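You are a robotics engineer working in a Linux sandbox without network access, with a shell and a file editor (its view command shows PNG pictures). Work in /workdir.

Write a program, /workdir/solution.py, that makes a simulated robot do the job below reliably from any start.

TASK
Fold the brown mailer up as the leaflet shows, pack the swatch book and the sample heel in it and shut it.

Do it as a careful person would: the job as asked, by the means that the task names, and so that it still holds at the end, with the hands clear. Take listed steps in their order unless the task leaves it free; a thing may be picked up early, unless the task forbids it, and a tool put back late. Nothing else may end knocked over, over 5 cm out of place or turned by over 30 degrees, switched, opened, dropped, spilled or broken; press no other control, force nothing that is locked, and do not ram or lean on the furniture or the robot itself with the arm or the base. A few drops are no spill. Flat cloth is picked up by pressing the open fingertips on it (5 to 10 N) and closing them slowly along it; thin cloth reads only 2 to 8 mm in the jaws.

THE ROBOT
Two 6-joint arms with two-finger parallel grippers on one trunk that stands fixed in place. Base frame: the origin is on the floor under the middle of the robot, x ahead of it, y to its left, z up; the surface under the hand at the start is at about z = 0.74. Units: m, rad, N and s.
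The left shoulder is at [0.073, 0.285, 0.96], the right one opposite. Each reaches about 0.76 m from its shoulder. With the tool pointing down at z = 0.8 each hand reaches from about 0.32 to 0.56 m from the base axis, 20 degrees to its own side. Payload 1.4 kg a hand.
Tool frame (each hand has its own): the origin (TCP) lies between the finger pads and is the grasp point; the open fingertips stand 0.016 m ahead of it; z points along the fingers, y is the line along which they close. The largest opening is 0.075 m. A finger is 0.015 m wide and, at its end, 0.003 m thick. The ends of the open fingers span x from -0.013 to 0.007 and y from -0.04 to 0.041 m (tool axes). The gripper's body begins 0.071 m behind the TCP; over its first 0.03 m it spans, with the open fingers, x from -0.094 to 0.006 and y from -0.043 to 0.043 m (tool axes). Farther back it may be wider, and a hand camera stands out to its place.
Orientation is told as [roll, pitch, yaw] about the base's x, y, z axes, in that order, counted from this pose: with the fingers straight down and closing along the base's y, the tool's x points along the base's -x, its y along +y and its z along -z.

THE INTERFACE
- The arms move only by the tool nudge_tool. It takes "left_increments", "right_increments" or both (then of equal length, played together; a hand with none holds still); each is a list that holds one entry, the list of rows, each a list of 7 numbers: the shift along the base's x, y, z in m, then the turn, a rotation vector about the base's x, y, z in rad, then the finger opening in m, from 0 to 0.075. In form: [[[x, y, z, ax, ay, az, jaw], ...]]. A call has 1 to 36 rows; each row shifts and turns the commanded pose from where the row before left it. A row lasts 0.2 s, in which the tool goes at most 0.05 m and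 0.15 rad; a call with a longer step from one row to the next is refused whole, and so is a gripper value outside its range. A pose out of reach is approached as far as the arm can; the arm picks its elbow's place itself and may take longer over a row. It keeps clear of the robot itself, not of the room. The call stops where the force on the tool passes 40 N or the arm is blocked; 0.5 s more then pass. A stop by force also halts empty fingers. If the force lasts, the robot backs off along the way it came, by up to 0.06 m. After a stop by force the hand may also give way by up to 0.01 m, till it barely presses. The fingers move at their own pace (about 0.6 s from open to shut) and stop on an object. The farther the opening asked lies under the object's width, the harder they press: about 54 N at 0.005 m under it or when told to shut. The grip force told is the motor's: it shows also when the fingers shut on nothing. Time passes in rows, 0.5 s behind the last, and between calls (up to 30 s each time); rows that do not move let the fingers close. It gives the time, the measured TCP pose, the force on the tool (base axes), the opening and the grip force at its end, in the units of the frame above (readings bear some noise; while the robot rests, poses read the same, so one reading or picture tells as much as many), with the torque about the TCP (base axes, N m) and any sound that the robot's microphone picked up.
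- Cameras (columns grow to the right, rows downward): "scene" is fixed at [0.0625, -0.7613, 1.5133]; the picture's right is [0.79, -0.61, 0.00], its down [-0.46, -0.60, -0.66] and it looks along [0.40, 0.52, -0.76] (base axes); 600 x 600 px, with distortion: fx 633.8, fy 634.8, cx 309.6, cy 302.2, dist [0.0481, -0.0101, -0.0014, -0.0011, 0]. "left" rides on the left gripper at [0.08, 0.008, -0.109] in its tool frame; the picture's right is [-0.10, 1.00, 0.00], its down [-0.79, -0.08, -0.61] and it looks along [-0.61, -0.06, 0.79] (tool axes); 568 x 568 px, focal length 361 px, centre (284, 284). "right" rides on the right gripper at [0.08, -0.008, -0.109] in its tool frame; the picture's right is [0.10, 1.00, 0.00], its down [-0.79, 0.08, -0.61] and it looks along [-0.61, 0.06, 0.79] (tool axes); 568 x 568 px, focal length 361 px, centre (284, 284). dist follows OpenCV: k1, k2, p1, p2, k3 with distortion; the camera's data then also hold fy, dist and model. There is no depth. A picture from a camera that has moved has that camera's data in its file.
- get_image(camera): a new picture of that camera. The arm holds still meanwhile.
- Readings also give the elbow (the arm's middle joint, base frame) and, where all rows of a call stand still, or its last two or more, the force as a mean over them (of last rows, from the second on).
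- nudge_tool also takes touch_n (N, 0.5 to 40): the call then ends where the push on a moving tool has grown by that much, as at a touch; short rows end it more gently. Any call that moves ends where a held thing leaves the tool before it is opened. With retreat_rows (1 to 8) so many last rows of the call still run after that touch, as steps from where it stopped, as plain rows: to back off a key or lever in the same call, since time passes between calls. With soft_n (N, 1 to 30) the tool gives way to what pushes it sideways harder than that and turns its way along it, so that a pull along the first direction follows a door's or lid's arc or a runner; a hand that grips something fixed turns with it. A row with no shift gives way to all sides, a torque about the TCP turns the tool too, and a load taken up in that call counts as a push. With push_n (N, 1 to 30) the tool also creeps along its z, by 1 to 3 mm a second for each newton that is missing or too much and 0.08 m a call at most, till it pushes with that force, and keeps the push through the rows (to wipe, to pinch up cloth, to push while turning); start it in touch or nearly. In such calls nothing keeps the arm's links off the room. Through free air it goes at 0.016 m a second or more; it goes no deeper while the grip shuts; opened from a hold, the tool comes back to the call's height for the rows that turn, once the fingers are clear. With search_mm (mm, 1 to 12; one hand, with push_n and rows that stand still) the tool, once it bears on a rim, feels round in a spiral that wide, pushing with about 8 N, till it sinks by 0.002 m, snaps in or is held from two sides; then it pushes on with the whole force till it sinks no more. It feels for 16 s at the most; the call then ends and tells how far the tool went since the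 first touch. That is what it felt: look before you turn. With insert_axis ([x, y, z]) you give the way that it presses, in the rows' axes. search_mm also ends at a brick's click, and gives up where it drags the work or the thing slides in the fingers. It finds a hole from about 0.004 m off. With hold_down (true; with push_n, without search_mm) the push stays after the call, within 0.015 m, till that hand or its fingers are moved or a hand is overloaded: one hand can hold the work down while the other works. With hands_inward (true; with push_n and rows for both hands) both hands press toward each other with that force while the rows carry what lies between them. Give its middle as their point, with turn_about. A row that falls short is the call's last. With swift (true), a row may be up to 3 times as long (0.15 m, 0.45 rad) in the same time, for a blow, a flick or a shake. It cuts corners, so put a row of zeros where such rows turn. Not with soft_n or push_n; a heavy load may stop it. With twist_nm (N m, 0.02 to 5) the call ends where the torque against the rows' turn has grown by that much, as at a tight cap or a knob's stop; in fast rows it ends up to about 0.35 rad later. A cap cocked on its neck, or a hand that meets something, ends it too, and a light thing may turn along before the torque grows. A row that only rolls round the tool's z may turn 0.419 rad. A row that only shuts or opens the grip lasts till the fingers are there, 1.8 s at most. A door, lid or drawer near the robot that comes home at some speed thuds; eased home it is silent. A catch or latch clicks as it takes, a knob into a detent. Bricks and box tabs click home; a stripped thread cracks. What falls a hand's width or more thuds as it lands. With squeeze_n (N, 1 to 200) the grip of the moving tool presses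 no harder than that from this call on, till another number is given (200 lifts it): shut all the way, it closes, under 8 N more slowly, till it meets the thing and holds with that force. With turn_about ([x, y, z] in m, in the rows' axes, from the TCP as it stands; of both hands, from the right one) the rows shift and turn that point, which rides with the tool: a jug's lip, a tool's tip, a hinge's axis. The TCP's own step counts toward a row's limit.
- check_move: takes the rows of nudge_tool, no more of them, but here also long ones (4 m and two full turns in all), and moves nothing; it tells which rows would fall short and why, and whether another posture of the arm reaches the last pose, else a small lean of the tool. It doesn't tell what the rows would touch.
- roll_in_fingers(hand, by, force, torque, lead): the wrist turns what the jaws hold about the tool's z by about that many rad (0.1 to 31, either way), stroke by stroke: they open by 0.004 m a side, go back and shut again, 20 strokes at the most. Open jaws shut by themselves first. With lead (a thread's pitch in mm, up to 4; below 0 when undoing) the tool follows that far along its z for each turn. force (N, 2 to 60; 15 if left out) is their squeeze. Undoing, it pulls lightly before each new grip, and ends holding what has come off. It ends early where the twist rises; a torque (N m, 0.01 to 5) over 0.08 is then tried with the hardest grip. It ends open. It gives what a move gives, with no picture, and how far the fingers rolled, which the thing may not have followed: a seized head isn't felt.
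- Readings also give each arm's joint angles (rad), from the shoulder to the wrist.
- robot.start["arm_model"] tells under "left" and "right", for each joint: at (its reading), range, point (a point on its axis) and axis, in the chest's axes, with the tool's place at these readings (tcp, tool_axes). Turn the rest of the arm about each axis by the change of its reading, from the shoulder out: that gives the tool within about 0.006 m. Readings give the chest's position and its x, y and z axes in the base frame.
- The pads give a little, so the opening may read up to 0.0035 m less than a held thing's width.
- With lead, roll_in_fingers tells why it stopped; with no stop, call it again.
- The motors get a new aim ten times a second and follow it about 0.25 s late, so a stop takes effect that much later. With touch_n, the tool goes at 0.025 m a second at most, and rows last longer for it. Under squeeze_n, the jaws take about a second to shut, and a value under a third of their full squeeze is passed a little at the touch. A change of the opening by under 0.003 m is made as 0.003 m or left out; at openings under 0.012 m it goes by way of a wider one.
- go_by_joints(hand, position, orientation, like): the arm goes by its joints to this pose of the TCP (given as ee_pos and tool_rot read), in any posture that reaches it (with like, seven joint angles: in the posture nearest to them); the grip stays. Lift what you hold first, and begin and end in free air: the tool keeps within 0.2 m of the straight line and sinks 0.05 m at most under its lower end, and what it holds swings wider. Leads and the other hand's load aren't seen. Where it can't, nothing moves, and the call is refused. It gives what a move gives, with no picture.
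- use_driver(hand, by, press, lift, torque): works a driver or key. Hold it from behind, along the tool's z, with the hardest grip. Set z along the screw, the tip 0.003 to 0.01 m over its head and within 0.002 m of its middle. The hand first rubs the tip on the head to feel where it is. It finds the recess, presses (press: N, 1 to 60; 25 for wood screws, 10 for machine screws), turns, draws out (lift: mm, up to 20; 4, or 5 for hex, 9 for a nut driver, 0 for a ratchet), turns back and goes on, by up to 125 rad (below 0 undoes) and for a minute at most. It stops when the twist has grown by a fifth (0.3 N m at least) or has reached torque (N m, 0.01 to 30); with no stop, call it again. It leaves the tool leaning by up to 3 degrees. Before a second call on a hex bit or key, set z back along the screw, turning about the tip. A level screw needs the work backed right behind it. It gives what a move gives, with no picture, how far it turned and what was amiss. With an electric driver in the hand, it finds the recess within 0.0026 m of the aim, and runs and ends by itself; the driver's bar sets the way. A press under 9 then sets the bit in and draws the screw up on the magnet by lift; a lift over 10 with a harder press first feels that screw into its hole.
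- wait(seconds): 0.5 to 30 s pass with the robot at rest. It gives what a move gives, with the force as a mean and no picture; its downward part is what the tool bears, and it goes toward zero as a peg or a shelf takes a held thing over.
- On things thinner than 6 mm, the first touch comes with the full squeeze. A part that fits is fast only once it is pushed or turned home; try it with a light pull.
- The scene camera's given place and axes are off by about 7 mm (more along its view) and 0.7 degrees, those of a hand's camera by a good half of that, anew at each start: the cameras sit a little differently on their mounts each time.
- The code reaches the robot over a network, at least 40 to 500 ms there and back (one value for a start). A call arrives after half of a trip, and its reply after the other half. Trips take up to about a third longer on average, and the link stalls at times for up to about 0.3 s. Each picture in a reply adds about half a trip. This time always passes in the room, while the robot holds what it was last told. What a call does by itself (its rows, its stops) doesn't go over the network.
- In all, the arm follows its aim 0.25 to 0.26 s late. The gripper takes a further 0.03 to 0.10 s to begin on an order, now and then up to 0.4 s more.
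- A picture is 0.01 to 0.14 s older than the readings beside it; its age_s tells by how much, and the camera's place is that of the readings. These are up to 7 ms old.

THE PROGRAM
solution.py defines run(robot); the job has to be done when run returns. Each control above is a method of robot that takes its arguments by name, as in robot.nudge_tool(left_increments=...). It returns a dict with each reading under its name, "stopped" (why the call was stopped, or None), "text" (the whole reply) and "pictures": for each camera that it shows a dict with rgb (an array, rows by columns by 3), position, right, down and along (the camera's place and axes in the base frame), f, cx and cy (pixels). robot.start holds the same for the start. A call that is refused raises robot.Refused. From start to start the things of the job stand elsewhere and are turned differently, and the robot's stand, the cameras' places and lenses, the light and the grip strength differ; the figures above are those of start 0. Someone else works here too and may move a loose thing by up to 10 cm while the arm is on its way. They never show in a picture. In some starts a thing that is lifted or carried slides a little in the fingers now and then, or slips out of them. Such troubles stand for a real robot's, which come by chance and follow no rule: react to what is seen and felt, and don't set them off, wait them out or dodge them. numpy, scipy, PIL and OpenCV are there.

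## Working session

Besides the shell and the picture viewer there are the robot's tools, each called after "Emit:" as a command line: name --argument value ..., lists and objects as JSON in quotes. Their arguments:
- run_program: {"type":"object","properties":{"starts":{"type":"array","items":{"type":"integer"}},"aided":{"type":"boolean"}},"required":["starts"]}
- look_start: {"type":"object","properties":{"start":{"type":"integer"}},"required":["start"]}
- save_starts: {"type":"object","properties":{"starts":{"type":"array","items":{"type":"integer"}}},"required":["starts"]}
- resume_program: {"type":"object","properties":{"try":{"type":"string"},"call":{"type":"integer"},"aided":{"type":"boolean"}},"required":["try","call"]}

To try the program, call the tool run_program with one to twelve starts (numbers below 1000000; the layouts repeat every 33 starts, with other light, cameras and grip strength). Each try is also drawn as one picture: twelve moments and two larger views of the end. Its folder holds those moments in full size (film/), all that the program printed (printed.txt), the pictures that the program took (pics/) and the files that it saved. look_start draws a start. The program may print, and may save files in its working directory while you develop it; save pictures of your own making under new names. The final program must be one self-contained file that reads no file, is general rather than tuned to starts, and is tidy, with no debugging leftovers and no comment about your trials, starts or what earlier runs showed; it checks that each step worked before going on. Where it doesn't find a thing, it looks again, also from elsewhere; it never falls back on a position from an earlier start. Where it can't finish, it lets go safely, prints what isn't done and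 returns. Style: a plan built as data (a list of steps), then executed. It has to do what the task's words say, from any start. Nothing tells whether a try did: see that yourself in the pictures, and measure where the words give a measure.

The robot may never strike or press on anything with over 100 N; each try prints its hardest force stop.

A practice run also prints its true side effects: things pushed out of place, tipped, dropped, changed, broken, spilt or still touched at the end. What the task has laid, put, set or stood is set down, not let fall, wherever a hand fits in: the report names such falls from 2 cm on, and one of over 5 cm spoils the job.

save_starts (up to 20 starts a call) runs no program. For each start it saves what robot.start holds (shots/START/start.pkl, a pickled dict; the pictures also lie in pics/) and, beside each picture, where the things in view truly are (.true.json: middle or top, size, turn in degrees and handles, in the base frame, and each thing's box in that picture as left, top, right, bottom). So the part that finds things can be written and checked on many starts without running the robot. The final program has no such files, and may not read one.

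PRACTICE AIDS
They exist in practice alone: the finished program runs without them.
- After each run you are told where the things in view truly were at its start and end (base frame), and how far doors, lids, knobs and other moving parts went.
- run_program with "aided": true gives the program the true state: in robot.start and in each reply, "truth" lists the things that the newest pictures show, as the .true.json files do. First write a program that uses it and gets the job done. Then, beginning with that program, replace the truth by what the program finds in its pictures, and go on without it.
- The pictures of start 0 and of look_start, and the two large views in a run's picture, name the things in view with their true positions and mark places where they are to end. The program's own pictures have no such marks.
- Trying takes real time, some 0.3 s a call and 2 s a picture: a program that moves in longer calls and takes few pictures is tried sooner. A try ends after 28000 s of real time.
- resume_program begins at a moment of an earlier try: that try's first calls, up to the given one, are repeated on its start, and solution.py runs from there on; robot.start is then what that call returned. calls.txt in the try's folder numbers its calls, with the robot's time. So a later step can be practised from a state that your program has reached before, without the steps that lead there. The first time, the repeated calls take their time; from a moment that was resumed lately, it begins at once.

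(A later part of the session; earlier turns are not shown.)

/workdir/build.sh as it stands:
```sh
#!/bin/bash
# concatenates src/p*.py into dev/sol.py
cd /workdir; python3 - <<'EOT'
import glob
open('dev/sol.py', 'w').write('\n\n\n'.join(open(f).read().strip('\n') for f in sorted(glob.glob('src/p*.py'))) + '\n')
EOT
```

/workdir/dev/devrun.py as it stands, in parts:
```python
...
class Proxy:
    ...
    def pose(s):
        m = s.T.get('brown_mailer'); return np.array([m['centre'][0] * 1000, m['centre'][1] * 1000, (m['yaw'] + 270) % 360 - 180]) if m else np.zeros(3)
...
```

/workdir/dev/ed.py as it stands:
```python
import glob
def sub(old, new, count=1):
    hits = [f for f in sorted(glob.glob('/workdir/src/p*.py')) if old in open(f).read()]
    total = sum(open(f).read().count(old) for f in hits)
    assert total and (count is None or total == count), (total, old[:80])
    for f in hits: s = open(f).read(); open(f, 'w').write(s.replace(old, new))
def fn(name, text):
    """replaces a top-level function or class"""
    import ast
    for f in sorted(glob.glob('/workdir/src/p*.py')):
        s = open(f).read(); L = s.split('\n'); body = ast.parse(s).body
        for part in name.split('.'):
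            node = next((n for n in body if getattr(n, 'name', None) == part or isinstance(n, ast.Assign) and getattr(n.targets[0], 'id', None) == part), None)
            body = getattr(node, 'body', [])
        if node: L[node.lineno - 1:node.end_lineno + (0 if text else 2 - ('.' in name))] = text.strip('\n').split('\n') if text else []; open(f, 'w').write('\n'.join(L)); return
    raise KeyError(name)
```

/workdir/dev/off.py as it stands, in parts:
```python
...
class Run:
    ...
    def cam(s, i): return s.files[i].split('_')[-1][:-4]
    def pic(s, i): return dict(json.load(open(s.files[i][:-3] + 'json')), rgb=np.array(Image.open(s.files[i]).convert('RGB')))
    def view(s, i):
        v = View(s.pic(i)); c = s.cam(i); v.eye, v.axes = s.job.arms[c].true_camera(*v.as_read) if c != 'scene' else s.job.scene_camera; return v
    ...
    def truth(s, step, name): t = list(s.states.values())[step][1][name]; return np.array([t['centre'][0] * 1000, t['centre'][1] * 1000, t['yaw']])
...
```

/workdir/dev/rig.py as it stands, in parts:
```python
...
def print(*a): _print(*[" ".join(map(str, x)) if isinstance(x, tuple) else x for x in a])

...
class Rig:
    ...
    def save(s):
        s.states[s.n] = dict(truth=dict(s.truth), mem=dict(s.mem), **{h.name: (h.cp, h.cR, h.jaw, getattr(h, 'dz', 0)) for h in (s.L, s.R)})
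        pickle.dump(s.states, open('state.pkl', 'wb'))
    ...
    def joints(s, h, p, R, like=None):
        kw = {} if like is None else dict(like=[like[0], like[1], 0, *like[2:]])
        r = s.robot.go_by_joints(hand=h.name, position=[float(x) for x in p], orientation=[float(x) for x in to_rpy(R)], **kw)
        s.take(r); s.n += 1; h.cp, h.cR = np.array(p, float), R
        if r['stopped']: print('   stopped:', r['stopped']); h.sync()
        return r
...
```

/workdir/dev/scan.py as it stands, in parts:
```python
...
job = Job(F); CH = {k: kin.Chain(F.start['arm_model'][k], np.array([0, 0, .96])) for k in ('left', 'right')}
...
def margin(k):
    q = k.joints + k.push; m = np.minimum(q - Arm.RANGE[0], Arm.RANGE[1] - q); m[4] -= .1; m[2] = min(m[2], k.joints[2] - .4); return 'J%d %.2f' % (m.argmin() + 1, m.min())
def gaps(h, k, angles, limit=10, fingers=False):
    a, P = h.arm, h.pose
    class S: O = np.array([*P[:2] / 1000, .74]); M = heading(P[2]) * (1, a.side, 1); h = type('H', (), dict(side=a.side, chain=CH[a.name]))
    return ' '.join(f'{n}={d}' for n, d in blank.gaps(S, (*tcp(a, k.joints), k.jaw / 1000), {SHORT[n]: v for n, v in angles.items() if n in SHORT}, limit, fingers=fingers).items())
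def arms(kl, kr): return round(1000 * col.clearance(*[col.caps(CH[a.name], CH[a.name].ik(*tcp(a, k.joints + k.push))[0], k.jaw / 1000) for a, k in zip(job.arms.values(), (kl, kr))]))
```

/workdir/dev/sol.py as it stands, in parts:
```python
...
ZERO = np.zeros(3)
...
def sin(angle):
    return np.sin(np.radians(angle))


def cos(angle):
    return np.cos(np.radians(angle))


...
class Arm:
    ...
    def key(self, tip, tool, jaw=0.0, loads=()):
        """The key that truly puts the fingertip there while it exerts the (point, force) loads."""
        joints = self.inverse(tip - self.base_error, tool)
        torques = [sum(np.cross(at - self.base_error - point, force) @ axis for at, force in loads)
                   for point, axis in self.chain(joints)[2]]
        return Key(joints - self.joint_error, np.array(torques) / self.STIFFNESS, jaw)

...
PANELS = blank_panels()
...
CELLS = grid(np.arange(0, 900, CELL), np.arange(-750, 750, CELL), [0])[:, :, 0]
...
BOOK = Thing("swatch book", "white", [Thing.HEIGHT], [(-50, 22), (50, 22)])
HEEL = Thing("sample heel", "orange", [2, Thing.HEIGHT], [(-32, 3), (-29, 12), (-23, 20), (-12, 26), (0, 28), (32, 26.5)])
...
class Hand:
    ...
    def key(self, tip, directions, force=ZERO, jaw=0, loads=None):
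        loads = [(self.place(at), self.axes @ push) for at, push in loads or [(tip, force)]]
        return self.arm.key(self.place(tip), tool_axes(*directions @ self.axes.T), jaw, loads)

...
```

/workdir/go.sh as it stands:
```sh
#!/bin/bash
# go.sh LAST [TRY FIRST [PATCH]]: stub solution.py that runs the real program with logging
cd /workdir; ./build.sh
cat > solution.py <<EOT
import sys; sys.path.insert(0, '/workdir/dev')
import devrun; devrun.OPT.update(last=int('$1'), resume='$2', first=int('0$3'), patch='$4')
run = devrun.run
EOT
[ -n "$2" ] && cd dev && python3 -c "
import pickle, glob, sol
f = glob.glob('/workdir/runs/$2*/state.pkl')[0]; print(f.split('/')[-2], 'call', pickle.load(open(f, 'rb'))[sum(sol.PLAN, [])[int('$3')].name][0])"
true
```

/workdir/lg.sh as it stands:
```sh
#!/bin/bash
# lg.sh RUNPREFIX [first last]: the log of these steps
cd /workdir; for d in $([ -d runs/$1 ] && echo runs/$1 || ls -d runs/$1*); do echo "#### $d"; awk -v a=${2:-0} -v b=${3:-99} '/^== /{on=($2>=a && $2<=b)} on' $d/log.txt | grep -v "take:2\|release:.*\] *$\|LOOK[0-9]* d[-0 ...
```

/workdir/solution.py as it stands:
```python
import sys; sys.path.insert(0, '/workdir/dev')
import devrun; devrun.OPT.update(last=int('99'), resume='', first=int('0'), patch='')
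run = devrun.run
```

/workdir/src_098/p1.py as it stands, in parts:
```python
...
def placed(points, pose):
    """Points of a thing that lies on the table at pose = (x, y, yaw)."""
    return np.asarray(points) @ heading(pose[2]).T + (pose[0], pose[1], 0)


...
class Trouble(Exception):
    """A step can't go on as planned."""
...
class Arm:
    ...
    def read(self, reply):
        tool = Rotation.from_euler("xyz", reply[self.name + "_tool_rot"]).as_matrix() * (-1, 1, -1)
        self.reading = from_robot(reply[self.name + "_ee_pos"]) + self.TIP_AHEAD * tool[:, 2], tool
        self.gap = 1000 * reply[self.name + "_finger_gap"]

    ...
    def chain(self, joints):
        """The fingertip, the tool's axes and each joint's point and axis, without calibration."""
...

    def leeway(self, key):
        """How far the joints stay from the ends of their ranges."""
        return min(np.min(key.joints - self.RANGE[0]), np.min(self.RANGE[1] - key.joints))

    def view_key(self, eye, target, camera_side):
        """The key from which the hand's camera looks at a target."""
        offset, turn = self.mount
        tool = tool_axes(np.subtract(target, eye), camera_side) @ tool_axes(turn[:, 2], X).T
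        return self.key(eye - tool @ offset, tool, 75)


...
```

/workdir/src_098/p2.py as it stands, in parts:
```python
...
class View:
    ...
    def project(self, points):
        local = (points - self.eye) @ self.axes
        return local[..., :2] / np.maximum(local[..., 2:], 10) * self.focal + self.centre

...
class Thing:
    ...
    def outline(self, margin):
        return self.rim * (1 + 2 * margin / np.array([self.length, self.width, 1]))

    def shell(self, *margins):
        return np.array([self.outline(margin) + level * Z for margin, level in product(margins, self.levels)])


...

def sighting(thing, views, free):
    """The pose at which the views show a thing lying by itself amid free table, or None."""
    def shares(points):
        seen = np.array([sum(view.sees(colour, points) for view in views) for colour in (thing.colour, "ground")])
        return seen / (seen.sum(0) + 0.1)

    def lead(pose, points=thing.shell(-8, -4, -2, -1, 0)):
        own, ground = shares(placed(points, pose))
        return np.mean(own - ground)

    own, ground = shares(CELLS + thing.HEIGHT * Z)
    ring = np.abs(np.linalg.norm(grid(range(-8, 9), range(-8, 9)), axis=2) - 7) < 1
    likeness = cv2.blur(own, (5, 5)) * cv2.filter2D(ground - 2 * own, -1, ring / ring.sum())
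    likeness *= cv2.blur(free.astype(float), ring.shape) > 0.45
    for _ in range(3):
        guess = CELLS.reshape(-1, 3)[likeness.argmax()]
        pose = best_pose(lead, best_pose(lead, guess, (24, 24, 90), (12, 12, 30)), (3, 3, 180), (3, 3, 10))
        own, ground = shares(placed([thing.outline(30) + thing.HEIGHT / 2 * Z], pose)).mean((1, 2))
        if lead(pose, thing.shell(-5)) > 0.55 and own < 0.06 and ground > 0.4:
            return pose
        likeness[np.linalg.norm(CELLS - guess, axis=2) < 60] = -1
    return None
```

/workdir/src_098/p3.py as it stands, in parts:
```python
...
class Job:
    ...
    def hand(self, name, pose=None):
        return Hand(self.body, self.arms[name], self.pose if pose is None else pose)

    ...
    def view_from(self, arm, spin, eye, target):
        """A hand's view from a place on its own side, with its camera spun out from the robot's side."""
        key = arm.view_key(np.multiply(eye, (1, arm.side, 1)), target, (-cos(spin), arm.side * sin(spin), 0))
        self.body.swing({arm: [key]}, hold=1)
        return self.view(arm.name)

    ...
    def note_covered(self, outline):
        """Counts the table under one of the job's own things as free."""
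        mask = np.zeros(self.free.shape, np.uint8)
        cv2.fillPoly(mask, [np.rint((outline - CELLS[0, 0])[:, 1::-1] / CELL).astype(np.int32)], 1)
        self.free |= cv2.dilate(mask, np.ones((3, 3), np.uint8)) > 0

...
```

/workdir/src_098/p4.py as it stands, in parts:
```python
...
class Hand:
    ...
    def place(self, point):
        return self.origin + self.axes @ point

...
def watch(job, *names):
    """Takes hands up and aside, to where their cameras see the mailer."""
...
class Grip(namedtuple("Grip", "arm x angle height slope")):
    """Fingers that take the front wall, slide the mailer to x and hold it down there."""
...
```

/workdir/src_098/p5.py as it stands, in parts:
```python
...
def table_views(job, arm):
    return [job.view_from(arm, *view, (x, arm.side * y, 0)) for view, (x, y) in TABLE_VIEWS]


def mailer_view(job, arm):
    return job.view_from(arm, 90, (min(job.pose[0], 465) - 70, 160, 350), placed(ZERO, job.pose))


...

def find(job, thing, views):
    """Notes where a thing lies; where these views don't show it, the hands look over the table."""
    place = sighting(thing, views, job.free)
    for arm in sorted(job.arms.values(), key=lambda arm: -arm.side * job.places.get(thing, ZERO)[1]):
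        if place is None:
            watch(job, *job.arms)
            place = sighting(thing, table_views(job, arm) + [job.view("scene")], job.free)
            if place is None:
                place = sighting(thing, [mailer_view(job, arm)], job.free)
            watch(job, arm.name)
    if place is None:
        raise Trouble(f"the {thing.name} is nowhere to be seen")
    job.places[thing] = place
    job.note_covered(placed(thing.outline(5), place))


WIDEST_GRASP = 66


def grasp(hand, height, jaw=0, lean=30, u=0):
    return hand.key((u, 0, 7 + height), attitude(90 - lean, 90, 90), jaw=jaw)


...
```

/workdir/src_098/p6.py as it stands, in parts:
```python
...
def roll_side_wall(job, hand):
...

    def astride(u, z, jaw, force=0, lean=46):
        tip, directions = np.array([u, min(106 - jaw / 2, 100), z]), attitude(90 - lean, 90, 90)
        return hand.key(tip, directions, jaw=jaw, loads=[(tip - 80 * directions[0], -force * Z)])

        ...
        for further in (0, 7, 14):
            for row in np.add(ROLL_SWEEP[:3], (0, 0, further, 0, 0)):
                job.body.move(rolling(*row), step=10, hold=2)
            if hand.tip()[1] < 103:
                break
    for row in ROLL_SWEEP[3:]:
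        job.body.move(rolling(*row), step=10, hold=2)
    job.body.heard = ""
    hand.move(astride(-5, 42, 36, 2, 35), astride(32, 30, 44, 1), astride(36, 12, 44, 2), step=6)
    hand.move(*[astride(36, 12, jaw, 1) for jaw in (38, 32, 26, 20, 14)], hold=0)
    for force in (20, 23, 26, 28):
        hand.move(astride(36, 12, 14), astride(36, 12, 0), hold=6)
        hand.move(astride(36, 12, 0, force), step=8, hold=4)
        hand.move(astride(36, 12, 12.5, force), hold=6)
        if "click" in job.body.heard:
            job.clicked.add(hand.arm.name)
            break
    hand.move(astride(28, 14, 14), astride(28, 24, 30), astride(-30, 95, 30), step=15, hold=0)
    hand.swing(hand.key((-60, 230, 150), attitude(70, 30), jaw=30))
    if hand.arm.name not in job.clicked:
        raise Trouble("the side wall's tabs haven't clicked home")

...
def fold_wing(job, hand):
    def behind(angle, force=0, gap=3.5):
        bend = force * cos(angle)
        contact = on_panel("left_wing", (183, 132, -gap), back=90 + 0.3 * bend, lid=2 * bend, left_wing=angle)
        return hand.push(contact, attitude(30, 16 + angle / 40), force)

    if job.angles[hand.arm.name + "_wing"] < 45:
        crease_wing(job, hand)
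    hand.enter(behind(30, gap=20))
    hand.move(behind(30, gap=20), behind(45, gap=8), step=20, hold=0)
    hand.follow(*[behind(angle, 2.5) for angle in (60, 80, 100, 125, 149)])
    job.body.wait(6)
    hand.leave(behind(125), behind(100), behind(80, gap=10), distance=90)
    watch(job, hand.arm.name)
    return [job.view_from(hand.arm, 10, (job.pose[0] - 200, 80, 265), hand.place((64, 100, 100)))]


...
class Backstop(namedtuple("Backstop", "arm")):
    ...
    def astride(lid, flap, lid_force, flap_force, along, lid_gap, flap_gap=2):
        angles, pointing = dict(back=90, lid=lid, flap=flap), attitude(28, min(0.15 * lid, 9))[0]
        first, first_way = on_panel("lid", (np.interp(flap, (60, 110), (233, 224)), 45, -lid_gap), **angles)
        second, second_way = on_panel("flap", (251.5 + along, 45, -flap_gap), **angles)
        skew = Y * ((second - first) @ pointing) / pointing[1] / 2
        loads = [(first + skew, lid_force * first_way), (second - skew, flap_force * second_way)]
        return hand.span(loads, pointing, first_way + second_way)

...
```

View /tmp/o1.png

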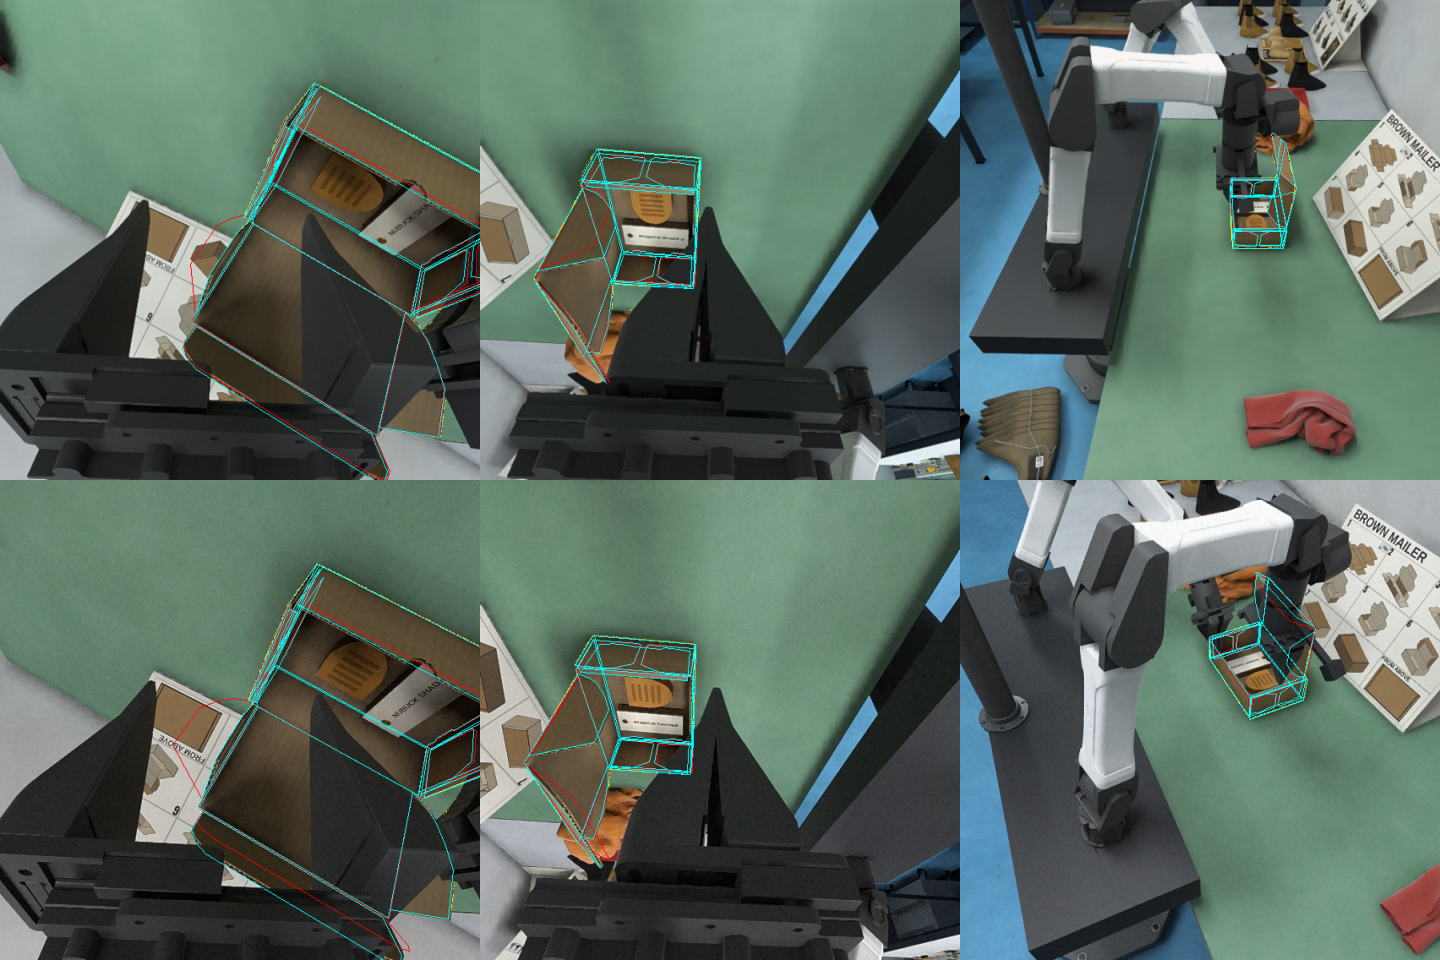

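```bash
cd /workdir/dev; python3 - <<'EOT'
from scan import *
A = dict.fromkeys(PANELS, 90); A.update(lid=0, flap=52, left_wing=0, right_wing=86, base=0)
h, hl = job.hand('right', (465, 0, 0)), job.hand('left', (465, 0, 0)); kl = Grip('left', 465, 90, 42, 48).key(hl); a = h.arm
for spin in (100, 130):
  for eye in ((-40, 30, 370), (0, 30, 390), (-40, 50, 370), (0, 50, 390)):
    for tgt in ((50, 100, 100), (64, 60, 100)):
      k = a.view_key(h.place(eye), h.place(tgt), (-cos(spin), -sin(spin), 0)); tip, R, _ = a.chain(k.joints); C = R @ a.mount[1]
      px = lambda p: (lambda l: np.rint(l[:2] / l[2] * 361 + 284))((h.place(p) - h.place(eye)) @ C)
      print(spin, eye, tgt, margin(k), 'arms', arms(kl, k), 'tip', np.rint((tip - h.origin) @ h.axes), 'px', px((11, 96, 160)), gaps(h, k, A, 30, True))
EOT
cd ..; ./lg.sh 098_start21 14 16 | grep -v "take\|release\|pinch_flap\|pry_up" | cut -c1-150 | head -42
```

```text
100 (-40, 30, 370) (50, 100, 100) J4 -0.54 arms 0 tip [-20. 109. 226.] px [318. 273.] f:flap=0 body:flap=22
100 (-40, 30, 370) (64, 60, 100) J4 -0.39 arms 7 tip [-10.  88. 222.] px [348. 229.] f:flap=9 body:flap=16
100 (0, 30, 390) (50, 100, 100) J4 -0.56 arms 3 tip [-18. 123. 231.] px [330. 280.] f:flap=0 body:flap=22
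100 (0, 30, 390) (64, 60, 100) J4 -0.43 arms 19 tip [-10. 105. 225.] px [361. 238.] f:flap=8 body:flap=17
100 (-40, 50, 370) (50, 100, 100) J4 -0.46 arms 7 tip [ -8. 107. 226.] px [316. 280.] f:flap=2 body:flap=11
100 (-40, 50, 370) (64, 60, 100) J4 -0.32 arms 22 tip [  2.  84. 225.] px [347. 235.] f:flap=17 body:flap=16
100 (0, 50, 390) (50, 100, 100) J4 -0.49 arms 11 tip [ -9. 123. 231.] px [329. 286.] f:flap=3 body:flap=13
100 (0, 50, 390) (64, 60, 100) J4 -0.37 arms 28 tip [ -0. 103. 227.] px [360. 244.] f:flap=17 body:flap=17
130 (-40, 30, 370) (50, 100, 100) J4 0.27 arms 25 tip [ 14.  73. 238.] px [318. 292.] f:flap=13
130 (-40, 30, 370) (64, 60, 100) J4 0.39 arms 28 tip [ 22.  54. 236.] px [367. 268.] f:flap=20
130 (0, 30, 390) (50, 100, 100) J4 0.06 arms 42 tip [ 34.  72. 251.] px [325. 305.] f:flap=16
130 (0, 30, 390) (64, 60, 100) J4 0.16 arms 44 tip [ 41.  53. 248.] px [374. 283.] f:flap=17
130 (-40, 50, 370) (50, 100, 100) J4 0.41 arms 42 tip [ 15.  84. 235.] px [314. 297.] f:flap=15
130 (-40, 50, 370) (64, 60, 100) J5 0.47 arms 40 tip [ 22.  64. 235.] px [363. 272.] f:flap=22
130 (0, 50, 390) (50, 100, 100) J4 0.20 arms 54 tip [ 34.  83. 249.] px [322. 309.] f:flap=20
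130 (0, 50, 390) (64, 60, 100) J4 0.31 arms 55 tip [ 41.  63. 247.] px [370. 287.] f:flap=19
#### runs/098_start21
== 14 set the back wall upright (#265, 540 s)
 #267 LOOK32 d5,-4,0 rfe=87(97) 
 #271 right_back_wall:3 l[45,67,209 e1,3,0 g2.1] lid=3 flap=1 back=92
 #272 right_back_wall:4 l[68,68,210 e-3,4,0 g2.1] lid=1 back=88 front=86
 #273 right_back_wall:5 l[70,67,211 e-1,3,1 g40.3] 
 #274 right_back_wall:6 l[71,131,238 e-2,3,0 g40.3] 
 #277 LOOK33 d4,-4,0 back=88(88) rfe=87(97) 
== 15 pry the left inner wall up (#277, 557 s)
 #283 LOOK34 d4,-4,-1 rfe=87(97) ro=5(0) 
 #289 LOOK35 d4,-5,0 rfe=87(97) 
 #299 wait 1.5 
 #301 watch:4 Fr-1,0,22=22 
 #303 LOOK36 d4,-4,-1 lt=-0(8) li=24(17) rfe=87(97) 
== 16 roll the left side wall over (#303, 600 s)
 #305 LOOK37 d4,-4,-1 lfe=87(92) lt=-0(8) li=24(17) rfe=87(97) 
 #307 roll:29 l[-16,214,15 e-1,3,0] lo=2
 #308 roll:30 l[-21,99,96 e-1,1,4 g40.3] lbe=89 li=20 lt=11 lo=87
 #309 roll:33 l[-17,107,71 e-2,-2,5 g37.1] li=22 lo=89
 #310 roll:33 l[-20,103,64 e-5,2,-1 g34.7] li=30 lt=19
 #311 roll:33 l[-20,101,59 e-5,3,-3 g32.2] li=35 lt=33
 #312 roll:37 l[-20,106,48 e-5,11,-12 g30.1] lt=92 lo=88
 #313 roll:37 l[-19,106,48 e-4,10,-7 g25.2] li=37 lt=98 lfe=89
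 #314 roll:37 l[-17,100,50 e-2,7,-2 g24.8] 
 #315 roll:39 l[35,86,15 e-1,2,3 g43.0] li=50 @453,5,0
  STOP stopped in row 5 (left hand): the held thing left the tool
 #317 roll:40 l[35,97,16 e-1,-2,4 g14.0] li=104 lt=71 lo=90
 #318 roll:42 l[35,99,17 e-1,-1,5 g8.4] li=111 lt=69
 #319 roll:43 l[32,101,12 e-4,1,0 g8.4] Fl-2,1,27=27 
 #320 roll:44 l[33,101,13 e-3,1,1 g12.6] Fr-2,-3,23=23 
 #321 roll:42 l[37,101,17 e1,1,5 g8.4] 
 #322 roll:43 l[31,103,8 e-5,3,-4 g8.4] 
 #323 roll:44 l[31,102,9 e-5,3,-3 g12.6] li=109
 #324 roll:42 l[38,100,18 e2,0,6 g8.4] Fr0,-1,23=23 li=111
 #325 roll:43 l[30,104,7 e-6,4,-5 g8.4] Fl-5,1,29=29 
 #326 roll:44 l[30,102,7 e-6,3,-5 g12.6] Fl-3,2,30=30 
 #327 roll:42 l[38,100,18 e2,0,6 g8.4] 
 #328 roll:43 l[29,104,7 e-7,4,-5 g8.4] 
 #329 roll:44 l[30,104,6 e-6,4,-6 g12.6] li=108
 #330 roll:48 l[-28,89,94 e2,-2,-1 g30.4] 
  TROUBLE the side wall's tabs haven't clicked home
 #339 let_go:8 r[-70,101,68 e-6,7,-9 g22.0] rfe=90 @452,1,2
```

```bash
cd /workdir; ./lg.sh 098_start21 13 15 | grep "@" | cut -c1-120; ./lg.sh 098_start21 16 16 | grep "roll:4[2-4]\|roll:39\|==\|roll:40" | cut -c1-130 | sed -n '16,24p'; for s in 2 4 18 23; do for k in 16 19; do ./lg.sh 098_start$s $k $k | grep "roll:4[0-4]\|HEARD" | sed 's/ #[0-9]* roll://; s/F[lr][-0-9,]*=/F/g; s/ e[-0-9,]*//' | tr '\n' '|' | cut -c1-330; echo; done; done
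```

```text
 #262 fold_ear:16 l[-12,176,78 e0,3,1] lbe=85 @404,5,0
 #286 take:7 r[-17,54,20 e-9,-2,-1 g2.1] front=88 @450,6,1
== 16 roll the left side wall over (#344, 700 s)
 #360 roll:39 l[27,90,14 e-9,6,2 g43.0] li=72 lt=79
 #362 roll:40 l[33,102,15 e-3,3,3 g14.0] li=109 lt=70 lo=90 @460,8,1
 #363 roll:42 l[34,103,16 e-2,3,4 g8.4] Fr-2,-2,26=26 li=111
 #364 roll:43 l[31,104,12 e-5,4,0 g8.4] Fl-4,1,26=26 Fr-1,-1,22=22 
 #365 roll:44 l[31,103,12 e-5,3,0 g12.6] Fr-1,-3,25=25 li=109
 #366 roll:42 l[35,102,17 e-1,2,5 g8.4] li=111
 #367 roll:43 l[29,104,8 e-7,4,-4 g8.4] 
 #368 roll:44 l[28,104,8 e-8,4,-4 g12.6] li=109
40 l[36,99,17 g13.1] lt=70 li=105|42 l[36,101,17 g8.6] li=108|43 l[34,103,13 g8.6] F26 lt=74 li=106|  HEARD click, click|44 l[34,102,12 g12.8] lt=91 li=88|

40 r[36,97,18 g14.7] rt=71 ri=102 @462,2,2|42 r[37,99,19 g9.0] rt=69 ri=111|43 r[33,101,15 g8.6] rt=76 ri=104|  HEARD click, click|44 r[33,101,13 g12.5] rt=90 ri=89|

40 l[34,98,16 g16.8] F23 li=96 lo=90 lt=75|42 l[35,103,17 g8.4] li=110 lt=70 @455,3,-1|43 l[31,103,12 g8.4] |44 l[33,103,13 g12.6] F24 |42 l[37,103,17 g8.4] |43 l[32,104,12 g8.4] F27 |  HEARD click, click|44 l[32,103,10 g12.3] F25 li=90 back=88 lt=90|

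40 r[32,97,17 g18.2] rfe=90 rt=78 ri=92|42 r[32,101,18 g8.4] rt=72 ri=108|43 r[29,100,13 g8.4] F26 |  HEARD click, click|44 r[30,100,11 g12.6] F25 rt=92 ri=88|

40 l[36,98,15 g15.3] lt=71 lo=90 li=104|42 l[37,100,16 g8.4] li=108|43 l[34,103,13 g8.4] |  HEARD click, click|44 l[34,102,11 g12.4] lt=90 li=90 back=88|

  HEARD click, click|40 r[37,98,15 g14.3] rt=82 ri=97|42 r[38,99,16 g8.5] |43 r[34,100,10 g8.5] |44 r[34,99,10 g12.4] rt=90 ri=89|

40 l[33,97,16 g15.9] lo=90 lt=73 li=100|42 l[34,99,17 g8.6] lt=69 li=111|43 l[30,101,12 g8.6] lt=72 li=108|  HEARD click, click|44 l[31,99,11 g12.7] lt=92 back=88 li=87|

40 r[37,96,17 g14.3] ro=90 rt=71 ri=103|42 r[37,98,17 g8.4] ri=109 rfe=90|43 r[33,98,10 g8.4] |  HEARD click, click|44 r[34,97,8 g12.4] F22 rt=90 ri=90|
```

```bash
cd /workdir; for d in runs/094_* runs/093_*; do for k in 16 19; do ./lg.sh ${d#runs/} 14 19 | awk -v k=$k '/^== /{on=($0~/roll the left/ && k==16 || $0~/roll the right/ && k==19)} on' | grep -c "g12\.[0-9]\]\|g13\.[0-9]\]\|g11\.[0-9]\]" | tr '\n' ' '; done; echo -n "${d#runs/}; "; done
```

```text
0 0 094_start0; 0 0 094_start14; 0 0 094_start18; 0 0 094_start2; 2 1 094_start21; 0 0 094_start23; 1 1 094_start31; 0 0 094_start4; 1 4 093_start1; 0 0 093_start14; 1 1 093_start20; 1 1 093_start3; 1 1 093_start30; 1 1 093_start5; 
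```

```bash
cd /workdir/dev; python3 - <<'EOT'
from ed import *
sub('''    def astride(u, z, jaw, force=0, lean=46):
''', '''    def astride(u, z, jaw, force=0, pull=0, lean=46):
''')
sub('loads=[(tip - 80 * directions[0], -force * Z)])', 'loads=[(tip - 80 * directions[0], -force * Z), (tip, pull * Y)])')
sub('astride(-5, 42, 36, 2, 35)', 'astride(-5, 42, 36, 2, lean=35)')
sub('''    for force in (20, 23, 26, 28):
''', '''    # The palm presses the wall down, while an outward pull keeps the tabs over their slots.
    for forces in ((20, 5), (23, 8), (26, 3), (28, 10)):
''')
sub('astride(36, 12, 0, force)', 'astride(36, 12, 0, *forces)')
sub('astride(36, 12, 12.5, force)', 'astride(36, 12, 12.5, *forces)')
sub('''    return [job.view_from(hand.arm, 10, (job.pose[0] - 200, 80, 265), hand.place((64, 100, 100)))]''',
    '''    return [job.view_from(hand.arm, 130, (job.pose[0] - 30, 50, 390), hand.place((64, 65, 100)))]''')
EOT
cd ..; ./go.sh 99 098_start21 16; cd dev; python3 dry.py 5 23 24; cd ..; ./lg.sh 098_start14 2 2 | grep -v let_go | cut -c1-140 | head -24; ./lg.sh 098_start2 1 1 | grep -v let_go | cut -c1-140 | head -20
```

```text
098_start21 call 303
23 fold the right lid wing
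    fold_wing 1322  r body:wingR=7
24 fold the left lid wing
    fold_wing 1322  l body:wingL=4
#### runs/098_start14
== 2 set the sample heel aside (#67, 115 s)
 #71 pick_up:8 r[-20,345,46 e0,0,1 g75.0] 
 #73 straddle:4 r[-19,349,33 e1,-1,2 g75.0] 
 #74 straddle:4 r[-15,350,20 e2,-1,17 g74.9] 
 #75 straddle:7 r[-20,347,22 e-1,-3,-9 g75.0] 
 #76 straddle:4 r[-15,347,32 e1,1,1 g75.0] 
 #77 straddle:4 r[-15,349,20 e-1,0,16 g74.8] 
 #78 straddle:7 r[-24,342,19 e-8,-5,-12 g75.0] 
 #79 straddle:4 r[-24,346,19 e-2,-7,-11 g74.9] 
 #80 straddle:4 r[-16,358,18 e3,3,15 g74.8] heel=659,-277,748,54,0
 #81 straddle:7 r[-18,354,34 e4,1,4 g75.0] 
 #82 straddle:4 r[-16,343,33 e-2,-1,2 g75.0] 
 #83 straddle:4 r[-11,348,20 e1,2,16 g74.9] 
 #84 straddle:7 r[-17,344,28 e-3,0,-3 g75.0] 
 #85 straddle:4 r[-21,356,35 e3,0,5 g75.0] 
 #86 straddle:4 r[-22,357,10 e-1,0,8 g75.0] 
 #87 pick_up:13 r[-22,358,6 e-1,1,3 g30.0] heel=661,-274,748,55,0
 #88 pick_up:14 r[-24,356,12 e-2,-1,-4] 
  TROUBLE the sample heel isn't in the fingers
  MISS 2 set the sample heel aside
== 2 set the sample heel aside (#99, 150 s)
 #103 pick_up:8 r[-20,345,45 e1,0,2 g75.0] 
 #105 straddle:4 r[-17,345,26 e0,-3,-3 g75.0] 
#### runs/098_start2
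== 1 set the swatch book aside (#51, 102 s)
 #55 pick_up:8 l[160,223,54 e2,-1,2 g74.9] 
 #57 straddle:4 l[158,225,40 e1,0,3 g74.9] 
 #58 straddle:4 l[157,225,7 e0,-1,0 g74.9] 
 #59 pick_up:13 l[157,225,8 e-1,0,1 g43.8] 
 #60 pick_up:14 l[154,228,18 e-3,2,-4 g43.5] book=406,191,759,-15,1
  STOP stopped in row 6 (left hand): the held thing left the tool
 #62 set_aside:7 l[212,383,21 e-3,0,-1] book=405,256,748,-2,0
  TROUBLE the swatch book isn't in the fingers
  MISS 1 set the swatch book aside
== 1 set the swatch book aside (#81, 162 s)
  TROUBLE the swatch book is out of reach
  MISS 1 set the swatch book aside
== 1 set the swatch book aside (#110, 207 s)
  TROUBLE the swatch book is out of reach
  MISS 1 set the swatch book aside
== 1 set the swatch book aside (#137, 246 s)
 #141 pick_up:8 l[178,287,53 e-1,-1,1 g74.9] 
 #143 straddle:4 l[179,290,39 e0,0,2 g74.9] 
```

```bash
cd /workdir; ls runs/098_start14/pics/*.png | sed 's/.*\///' | tr '\n' ' ' | cut -c400-; echo; ls runs/098_start2/pics/*.png | sed 's/.*\///; s/.png//' | tr '\n' ' ' | cut -c280-900; cd dev; python3 - <<'EOT'
from off import *
R = Run('098_start14'); j = R.job; print('places', list(j.places.values()), 'pose', j.pose, R.truth(2, 'sample_heel'))
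ims = []
for i, f in enumerate(R.files):
    n = int(f.split('/')[-1][:3])
    if n in (72, 104):
        v = R.view(i); p = sighting(HEEL, [v], j.free); print(n, p, v.eye); im = R.pic(i)['rgb'].copy()
        if p is not None:
            for s in HEEL.shell(0): cv2.polylines(im, [np.rint(v.project(placed(s, p))).astype(np.int32)], True, (255, 0, 0))
        ims.append(im)
Image.fromarray(np.hstack(ims)).save('/tmp/o2.png')
EOT
```

```text
ft.png 086_right.png 112_left.png 113_right.png 114_scene.png 115_left.png 116_right.png 117_scene.png 122_right.png 141_left.png 142_right.png 143_scene.png 144_left.png 145_right.png 146_scene.png 151_right.png 175_left.png 176_right.png 177_scene.png 178_left.png 179_right.png 180_scene.png 185_right.png 194_left.png 195_right.png 196_scene.png 197_left.png 198_right.png 199_scene.png 

7_left 088_right 089_scene 090_left 091_right 092_scene 094_left 097_left 098_scene 100_left 110_left 111_right 112_scene 113_left 114_right 115_scene 117_right 119_right 120_scene 122_right 126_left 128_left 129_scene 131_left 141_left 142_right 143_scene 144_left 145_right 146_scene 148_right 150_right 151_scene 153_right 157_left 159_left 160_scene 166_left 176_left 185_left 186_right 187_scene 194_left 195_right 196_scene 202_left 203_right 205_scene 207_right 208_scene 211_right 212_scene 224_right 225_scene 228_right 229_scene 232_right 233_scene 245_left 246_right 247_scene 249_right 250_scene 253_right 254
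places [array([450.9, 420.4, 199.4]), array([ 659. , -280.7,   48.8])] pose [406.8  -3.4  39.7] [ 654. -276.   49.]Traceback (most recent call last):
  File "<stdin>", line 11, in <module>
    return _nx.concatenate(arrs, 1, dtype=dtype, casting=casting)
           ~~~~~~~~~~~~~~~^^^^^^^^^^^^^^^^^^^^^^^^^^^^^^^^^^^^^^^
ValueError: need at least one array to concatenate
```

View /tmp/o2.png

```text
The path /tmp/o2.png does not exist. Please provide a valid path.
```

```bash
cd /workdir/dev; python3 - <<'EOT'
from off import *
ims = []
for run, th, ns in (('098_start14', HEEL, (86, 122)), ('098_start2', BOOK, (87, 94, 97, 100))):
  R = Run(run); j = R.job; print(j.arms['right'].joint_error * 57, j.arms['right'].base_error)
  for i, f in enumerate(R.files):
    n = int(f.split('/')[-1][:3])
    if n in ns:
        v = R.view(i); p = sighting(th, [v], j.free); print(n, p, v.eye); im = R.pic(i)['rgb'].copy()
        if p is not None:
            for s in th.shell(0): cv2.polylines(im, [np.rint(v.project(placed(s, p))).astype(np.int32)], True, (255, 0, 0))
        ims.append(cv2.resize(im, (420, 420), interpolation=cv2.INTER_AREA))
Image.fromarray(np.vstack([np.hstack(ims[:3]), np.hstack(ims[3:])])).save('/tmp/o2.png')
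N = {int(f.split('/')[-1][:3]): i for i, f in enumerate(R.files)}
for g in ((90, 91, 92), (94, 97, 98), (113, 114, 115), (117, 119, 120), (122,), (126, 128, 129), (131,), (157, 159, 160)): print(g, sighting(BOOK, [R.view(N[n]) for n in g], j.free))
EOT
```

```text
[-1.2 -0.3  0.8  0.6 -0.4 -1.3] [7.6 0.8 1.5]
86 [ 663.3 -283.8   45.6] [ 548.5 -368.4  142.2]
122 [ 669.9 -281.    49.4] [ 558.8 -375.7  142.6]
[-0.3 -0.   0.5 -3.1 -0.6 -1.7] [-0.8  0.7  3.3]
87 None [398.5 323.9 344. ]
94 [415.1 258.5 178.1] [327.2 201.9 330. ]
97 [408.1 265.3 178.8] [246.9 418.4 305.2]
100 [ 750.2 -136.4  280. ] [287.8 154.9 346.1]
(90, 91, 92) None
(94, 97, 98) None
(113, 114, 115) None
(117, 119, 120) None
(122,) None
(126, 128, 129) None
(131,) None
(157, 159, 160) [413.8 258.1 175. ]
```

View /tmp/o2.png

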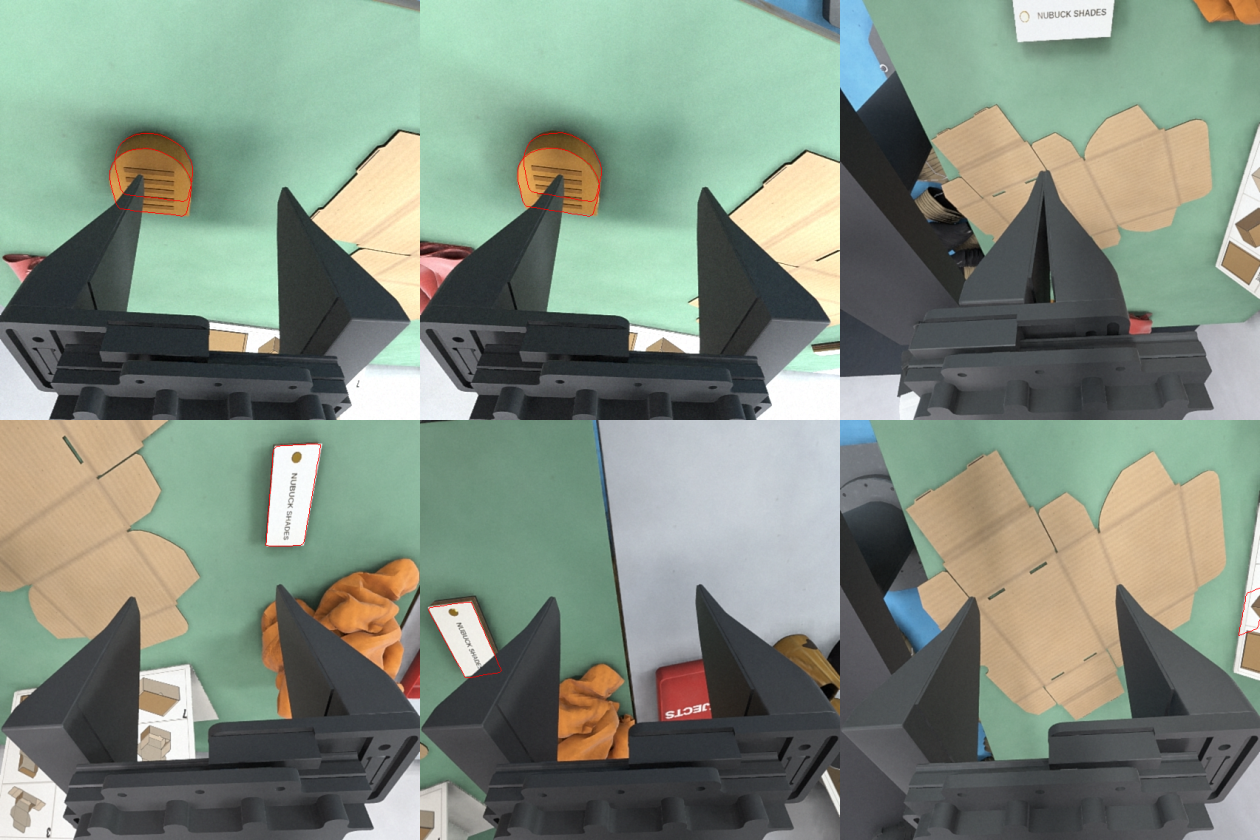

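```bash
cd /workdir/dev; python3 - <<'EOT'
from ed import *
fn('Arm.leeway', '''
    def leeway(self, key):
        """How far the joints stay from the ends of their ranges, and the elbow from being stretched."""
        return min(*(key.joints - self.RANGE[0]), *(self.RANGE[1] - key.joints), key.joints[2] - 0.35)
''')
sub('''def sighting(thing, views, free):
    """The pose at which the views show a thing lying by itself amid free table, or None."""''',
'''def sighting(thing, views, room):
    """The pose at which the views show a thing lying by itself on one of the room's cells, or None."""''')
sub('''    likeness = cv2.blur(own, (5, 5)) * cv2.filter2D(ground - 2 * own, -1, ring / ring.sum())
    likeness *= cv2.blur(free.astype(float), ring.shape) > 0.45
    for _ in range(3):
''', '''    likeness = room * cv2.blur(own, (5, 5)) * cv2.filter2D(ground - 2 * own, -1, ring / ring.sum())
    for _ in range(3):
        if likeness.max() < 0.1:
            break
''')
sub('''        likeness[np.linalg.norm(CELLS - guess, axis=2) < 60] = -1''', '''        likeness[np.linalg.norm(CELLS - guess, axis=2) < 60] = 0''')
fn('find', '''
def find(job, thing, views):
    """Notes where a thing lies; where these views don't show it, the hands look over the table."""
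    def view_sets():
        yield views
        for arm in sorted(job.arms.values(), key=lambda arm: -arm.side * job.places.get(thing, ZERO)[1]):
            watch(job, *job.arms)
            more = table_views(job, arm) + [mailer_view(job, arm)]
            watch(job, arm.name)
            yield from ([view] for view in more)

    size, share = (5, 0.85) if thing in job.places else (17, 0.45)
    room = cv2.blur(job.free.astype(float), (size, size)) > share
    for some in view_sets():
        place = sighting(thing, some, room)
        if place is not None:
            job.places[thing] = place
            job.note_covered(placed(thing.outline(15), place))
            return
    raise Trouble(f"the {thing.name} is nowhere to be seen")
''')
EOT
cd ..; ./build.sh; cd dev; cat > u6.py <<'EOT'
"""single-view sightings over all hand pictures of runs: counts hits and false positives"""
import sys
from off import *
from multiprocessing import Pool
def one(run):
    R = Run(run); j = R.job; room = cv2.blur(j.free.astype(float), (5, 5)) > .85; out = []; hits = 0
    log = open(R.dir + '/log.txt').read()
    for i in range(len(R.files)):
        if R.cam(i) == 'scene': continue
        v = R.view(i)
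        for th, nm in ((BOOK, 'book'), (HEEL, 'heel')):
            p = sighting(th, [v], room)
            if p is not None:
                P = np.array([[float(x) for x in m.split(',')[:2]] for m in re.findall(nm + r'=([-0-9,]+)', log)])
                if np.linalg.norm(P - p[:2], axis=1).min() < 25: hits += 1
                else: out.append((R.files[i].split('/')[-1][:-4], nm, np.rint(p).tolist()))
    return run, hits, out
for r in Pool(6).map(one, sys.argv[1:]): print(*r)
EOT
python3 u6.py 098_start{2,4,14,18,21,23}; python3 - <<'EOT'
from scan import *
for pl in ((659, -281, 49), (659, -281, 0), (700, -281, 45), (640, -200, 45)):
  for lean in (30, 45, 60):
    print(pl, lean, [round(float(min(job.arms['right'].leeway(grasp(job.hand('right', np.add(pl, (0, 0, t))), hh, 75, lean, -10)) for hh in (0, 80))), 2) for t in (0, 270)], end=' | ')
  print()
h = job.hand('right', (500, -400, 0)); print([gaps(h, grasp(h, 0, 75, l, u=-400), {}, 60) for l in (45, 50, 55, 60)])
EOT
```

```text
098_start2 51 [('005_right', 'book', [820.0, 201.0, 225.0]), ('088_right', 'book', [819.0, 198.0, 44.0]), ('091_right', 'book', [820.0, 199.0, 224.0]), ('100_left', 'book', [750.0, -136.0, 280.0]), ('111_right', 'book', [820.0, 199.0, 45.0]), ('359_left', 'book', [729.0, -27.0, 281.0]), ('365_left', 'book', [729.0, -26.0, 281.0]), ('451_right', 'book', [715.0, 81.0, 246.0]), ('457_right', 'book', [890.0, 456.0, 246.0]), ('478_right', 'heel', [484.0, 128.0, 6.0]), ('546_right', 'book', [819.0, 195.0, 223.0])]
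098_start4 42 [('378_right', 'heel', [484.0, 136.0, 6.0])]
098_start14 19 []
098_start18 48 [('378_right', 'heel', [497.0, 133.0, 0.0]), ('380_right', 'heel', [490.0, 127.0, 4.0]), ('394_right', 'heel', [510.0, 140.0, 234.0]), ('447_right', 'book', [692.0, -255.0, 184.0]), ('453_left', 'heel', [476.0, -131.0, 156.0])]
098_start21 12 []
098_start23 41 [('005_right', 'book', [755.0, 183.0, 226.0]), ('041_right', 'book', [793.0, 194.0, 41.0]), ('099_right', 'book', [676.0, -58.0, 281.0]), ('108_right', 'book', [676.0, -60.0, 101.0]), ('111_right', 'book', [676.0, -63.0, 280.0]), ('133_right', 'book', [676.0, -59.0, 281.0]), ('137_right', 'book', [675.0, -58.0, 281.0]), ('255_right', 'book', [760.0, 187.0, 227.0]), ('366_right', 'heel', [490.0, 128.0, 8.0]), ('382_right', 'book', [677.0, -60.0, 281.0]), ('476_right', 'book', [676.0, -59.0, 281.0]), ('476_right', 'heel', [493.0, 133.0, 75.0])]
(659, -281, 49) 30 [-0.01, -0.01] | (659, -281, 49) 45 [0.6, 0.7] | (659, -281, 49) 60 [0.69, 0.75] | 
(659, -281, 0) 30 [0.51, -0.03] | (659, -281, 0) 45 [1.08, -0.12] | (659, -281, 0) 60 [0.9, -0.28] | 
(700, -281, 45) 30 [-0.01, -0.01] | (700, -281, 45) 45 [0.03, -0.01] | (700, -281, 45) 60 [0.71, 0.61] | 
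(640, -200, 45) 30 [0.37, -0.01] | (640, -200, 45) 45 [0.92, 0.49] | (640, -200, 45) 60 [0.87, 0.6] | 
['cam:table=13', 'body:table=58 cam:table=-1', 'body:table=52 cam:table=-15', 'body:table=45 cam:table=-28']
```

```bash
cd /workdir/dev; python3 - <<'EOT'
from off import *
R = Run('098_start23'); j = R.job; N = {int(f.split('/')[-1][:3]): i for i, f in enumerate(R.files)}
m = cv2.cvtColor(cv2.resize(j.free[::-1, ::-1].astype(np.uint8) * 255, (600, 360), interpolation=0), cv2.COLOR_GRAY2RGB)
for p in ((676, -59), (755, 183)): cv2.circle(m, (int((750 - p[1]) * .4), int((900 - p[0]) * .4)), 4, (255, 0, 0), -1)
ims = [m]
for n, p in ((99, (676, -58, 281)), (5, (755, 183, 226))):
    v = R.view(N[n]); im = R.pic(N[n])['rgb'].copy(); cv2.polylines(im, [np.rint(v.project(placed(BOOK.shell(0)[0], p))).astype(np.int32)], True, (255, 0, 0), 2); ims.append(cv2.resize(im, (360, 360), interpolation=cv2.INTER_AREA))
Image.fromarray(np.hstack(ims)).save('/tmp/o2.png')
EOT
```

```text
(no output)
```

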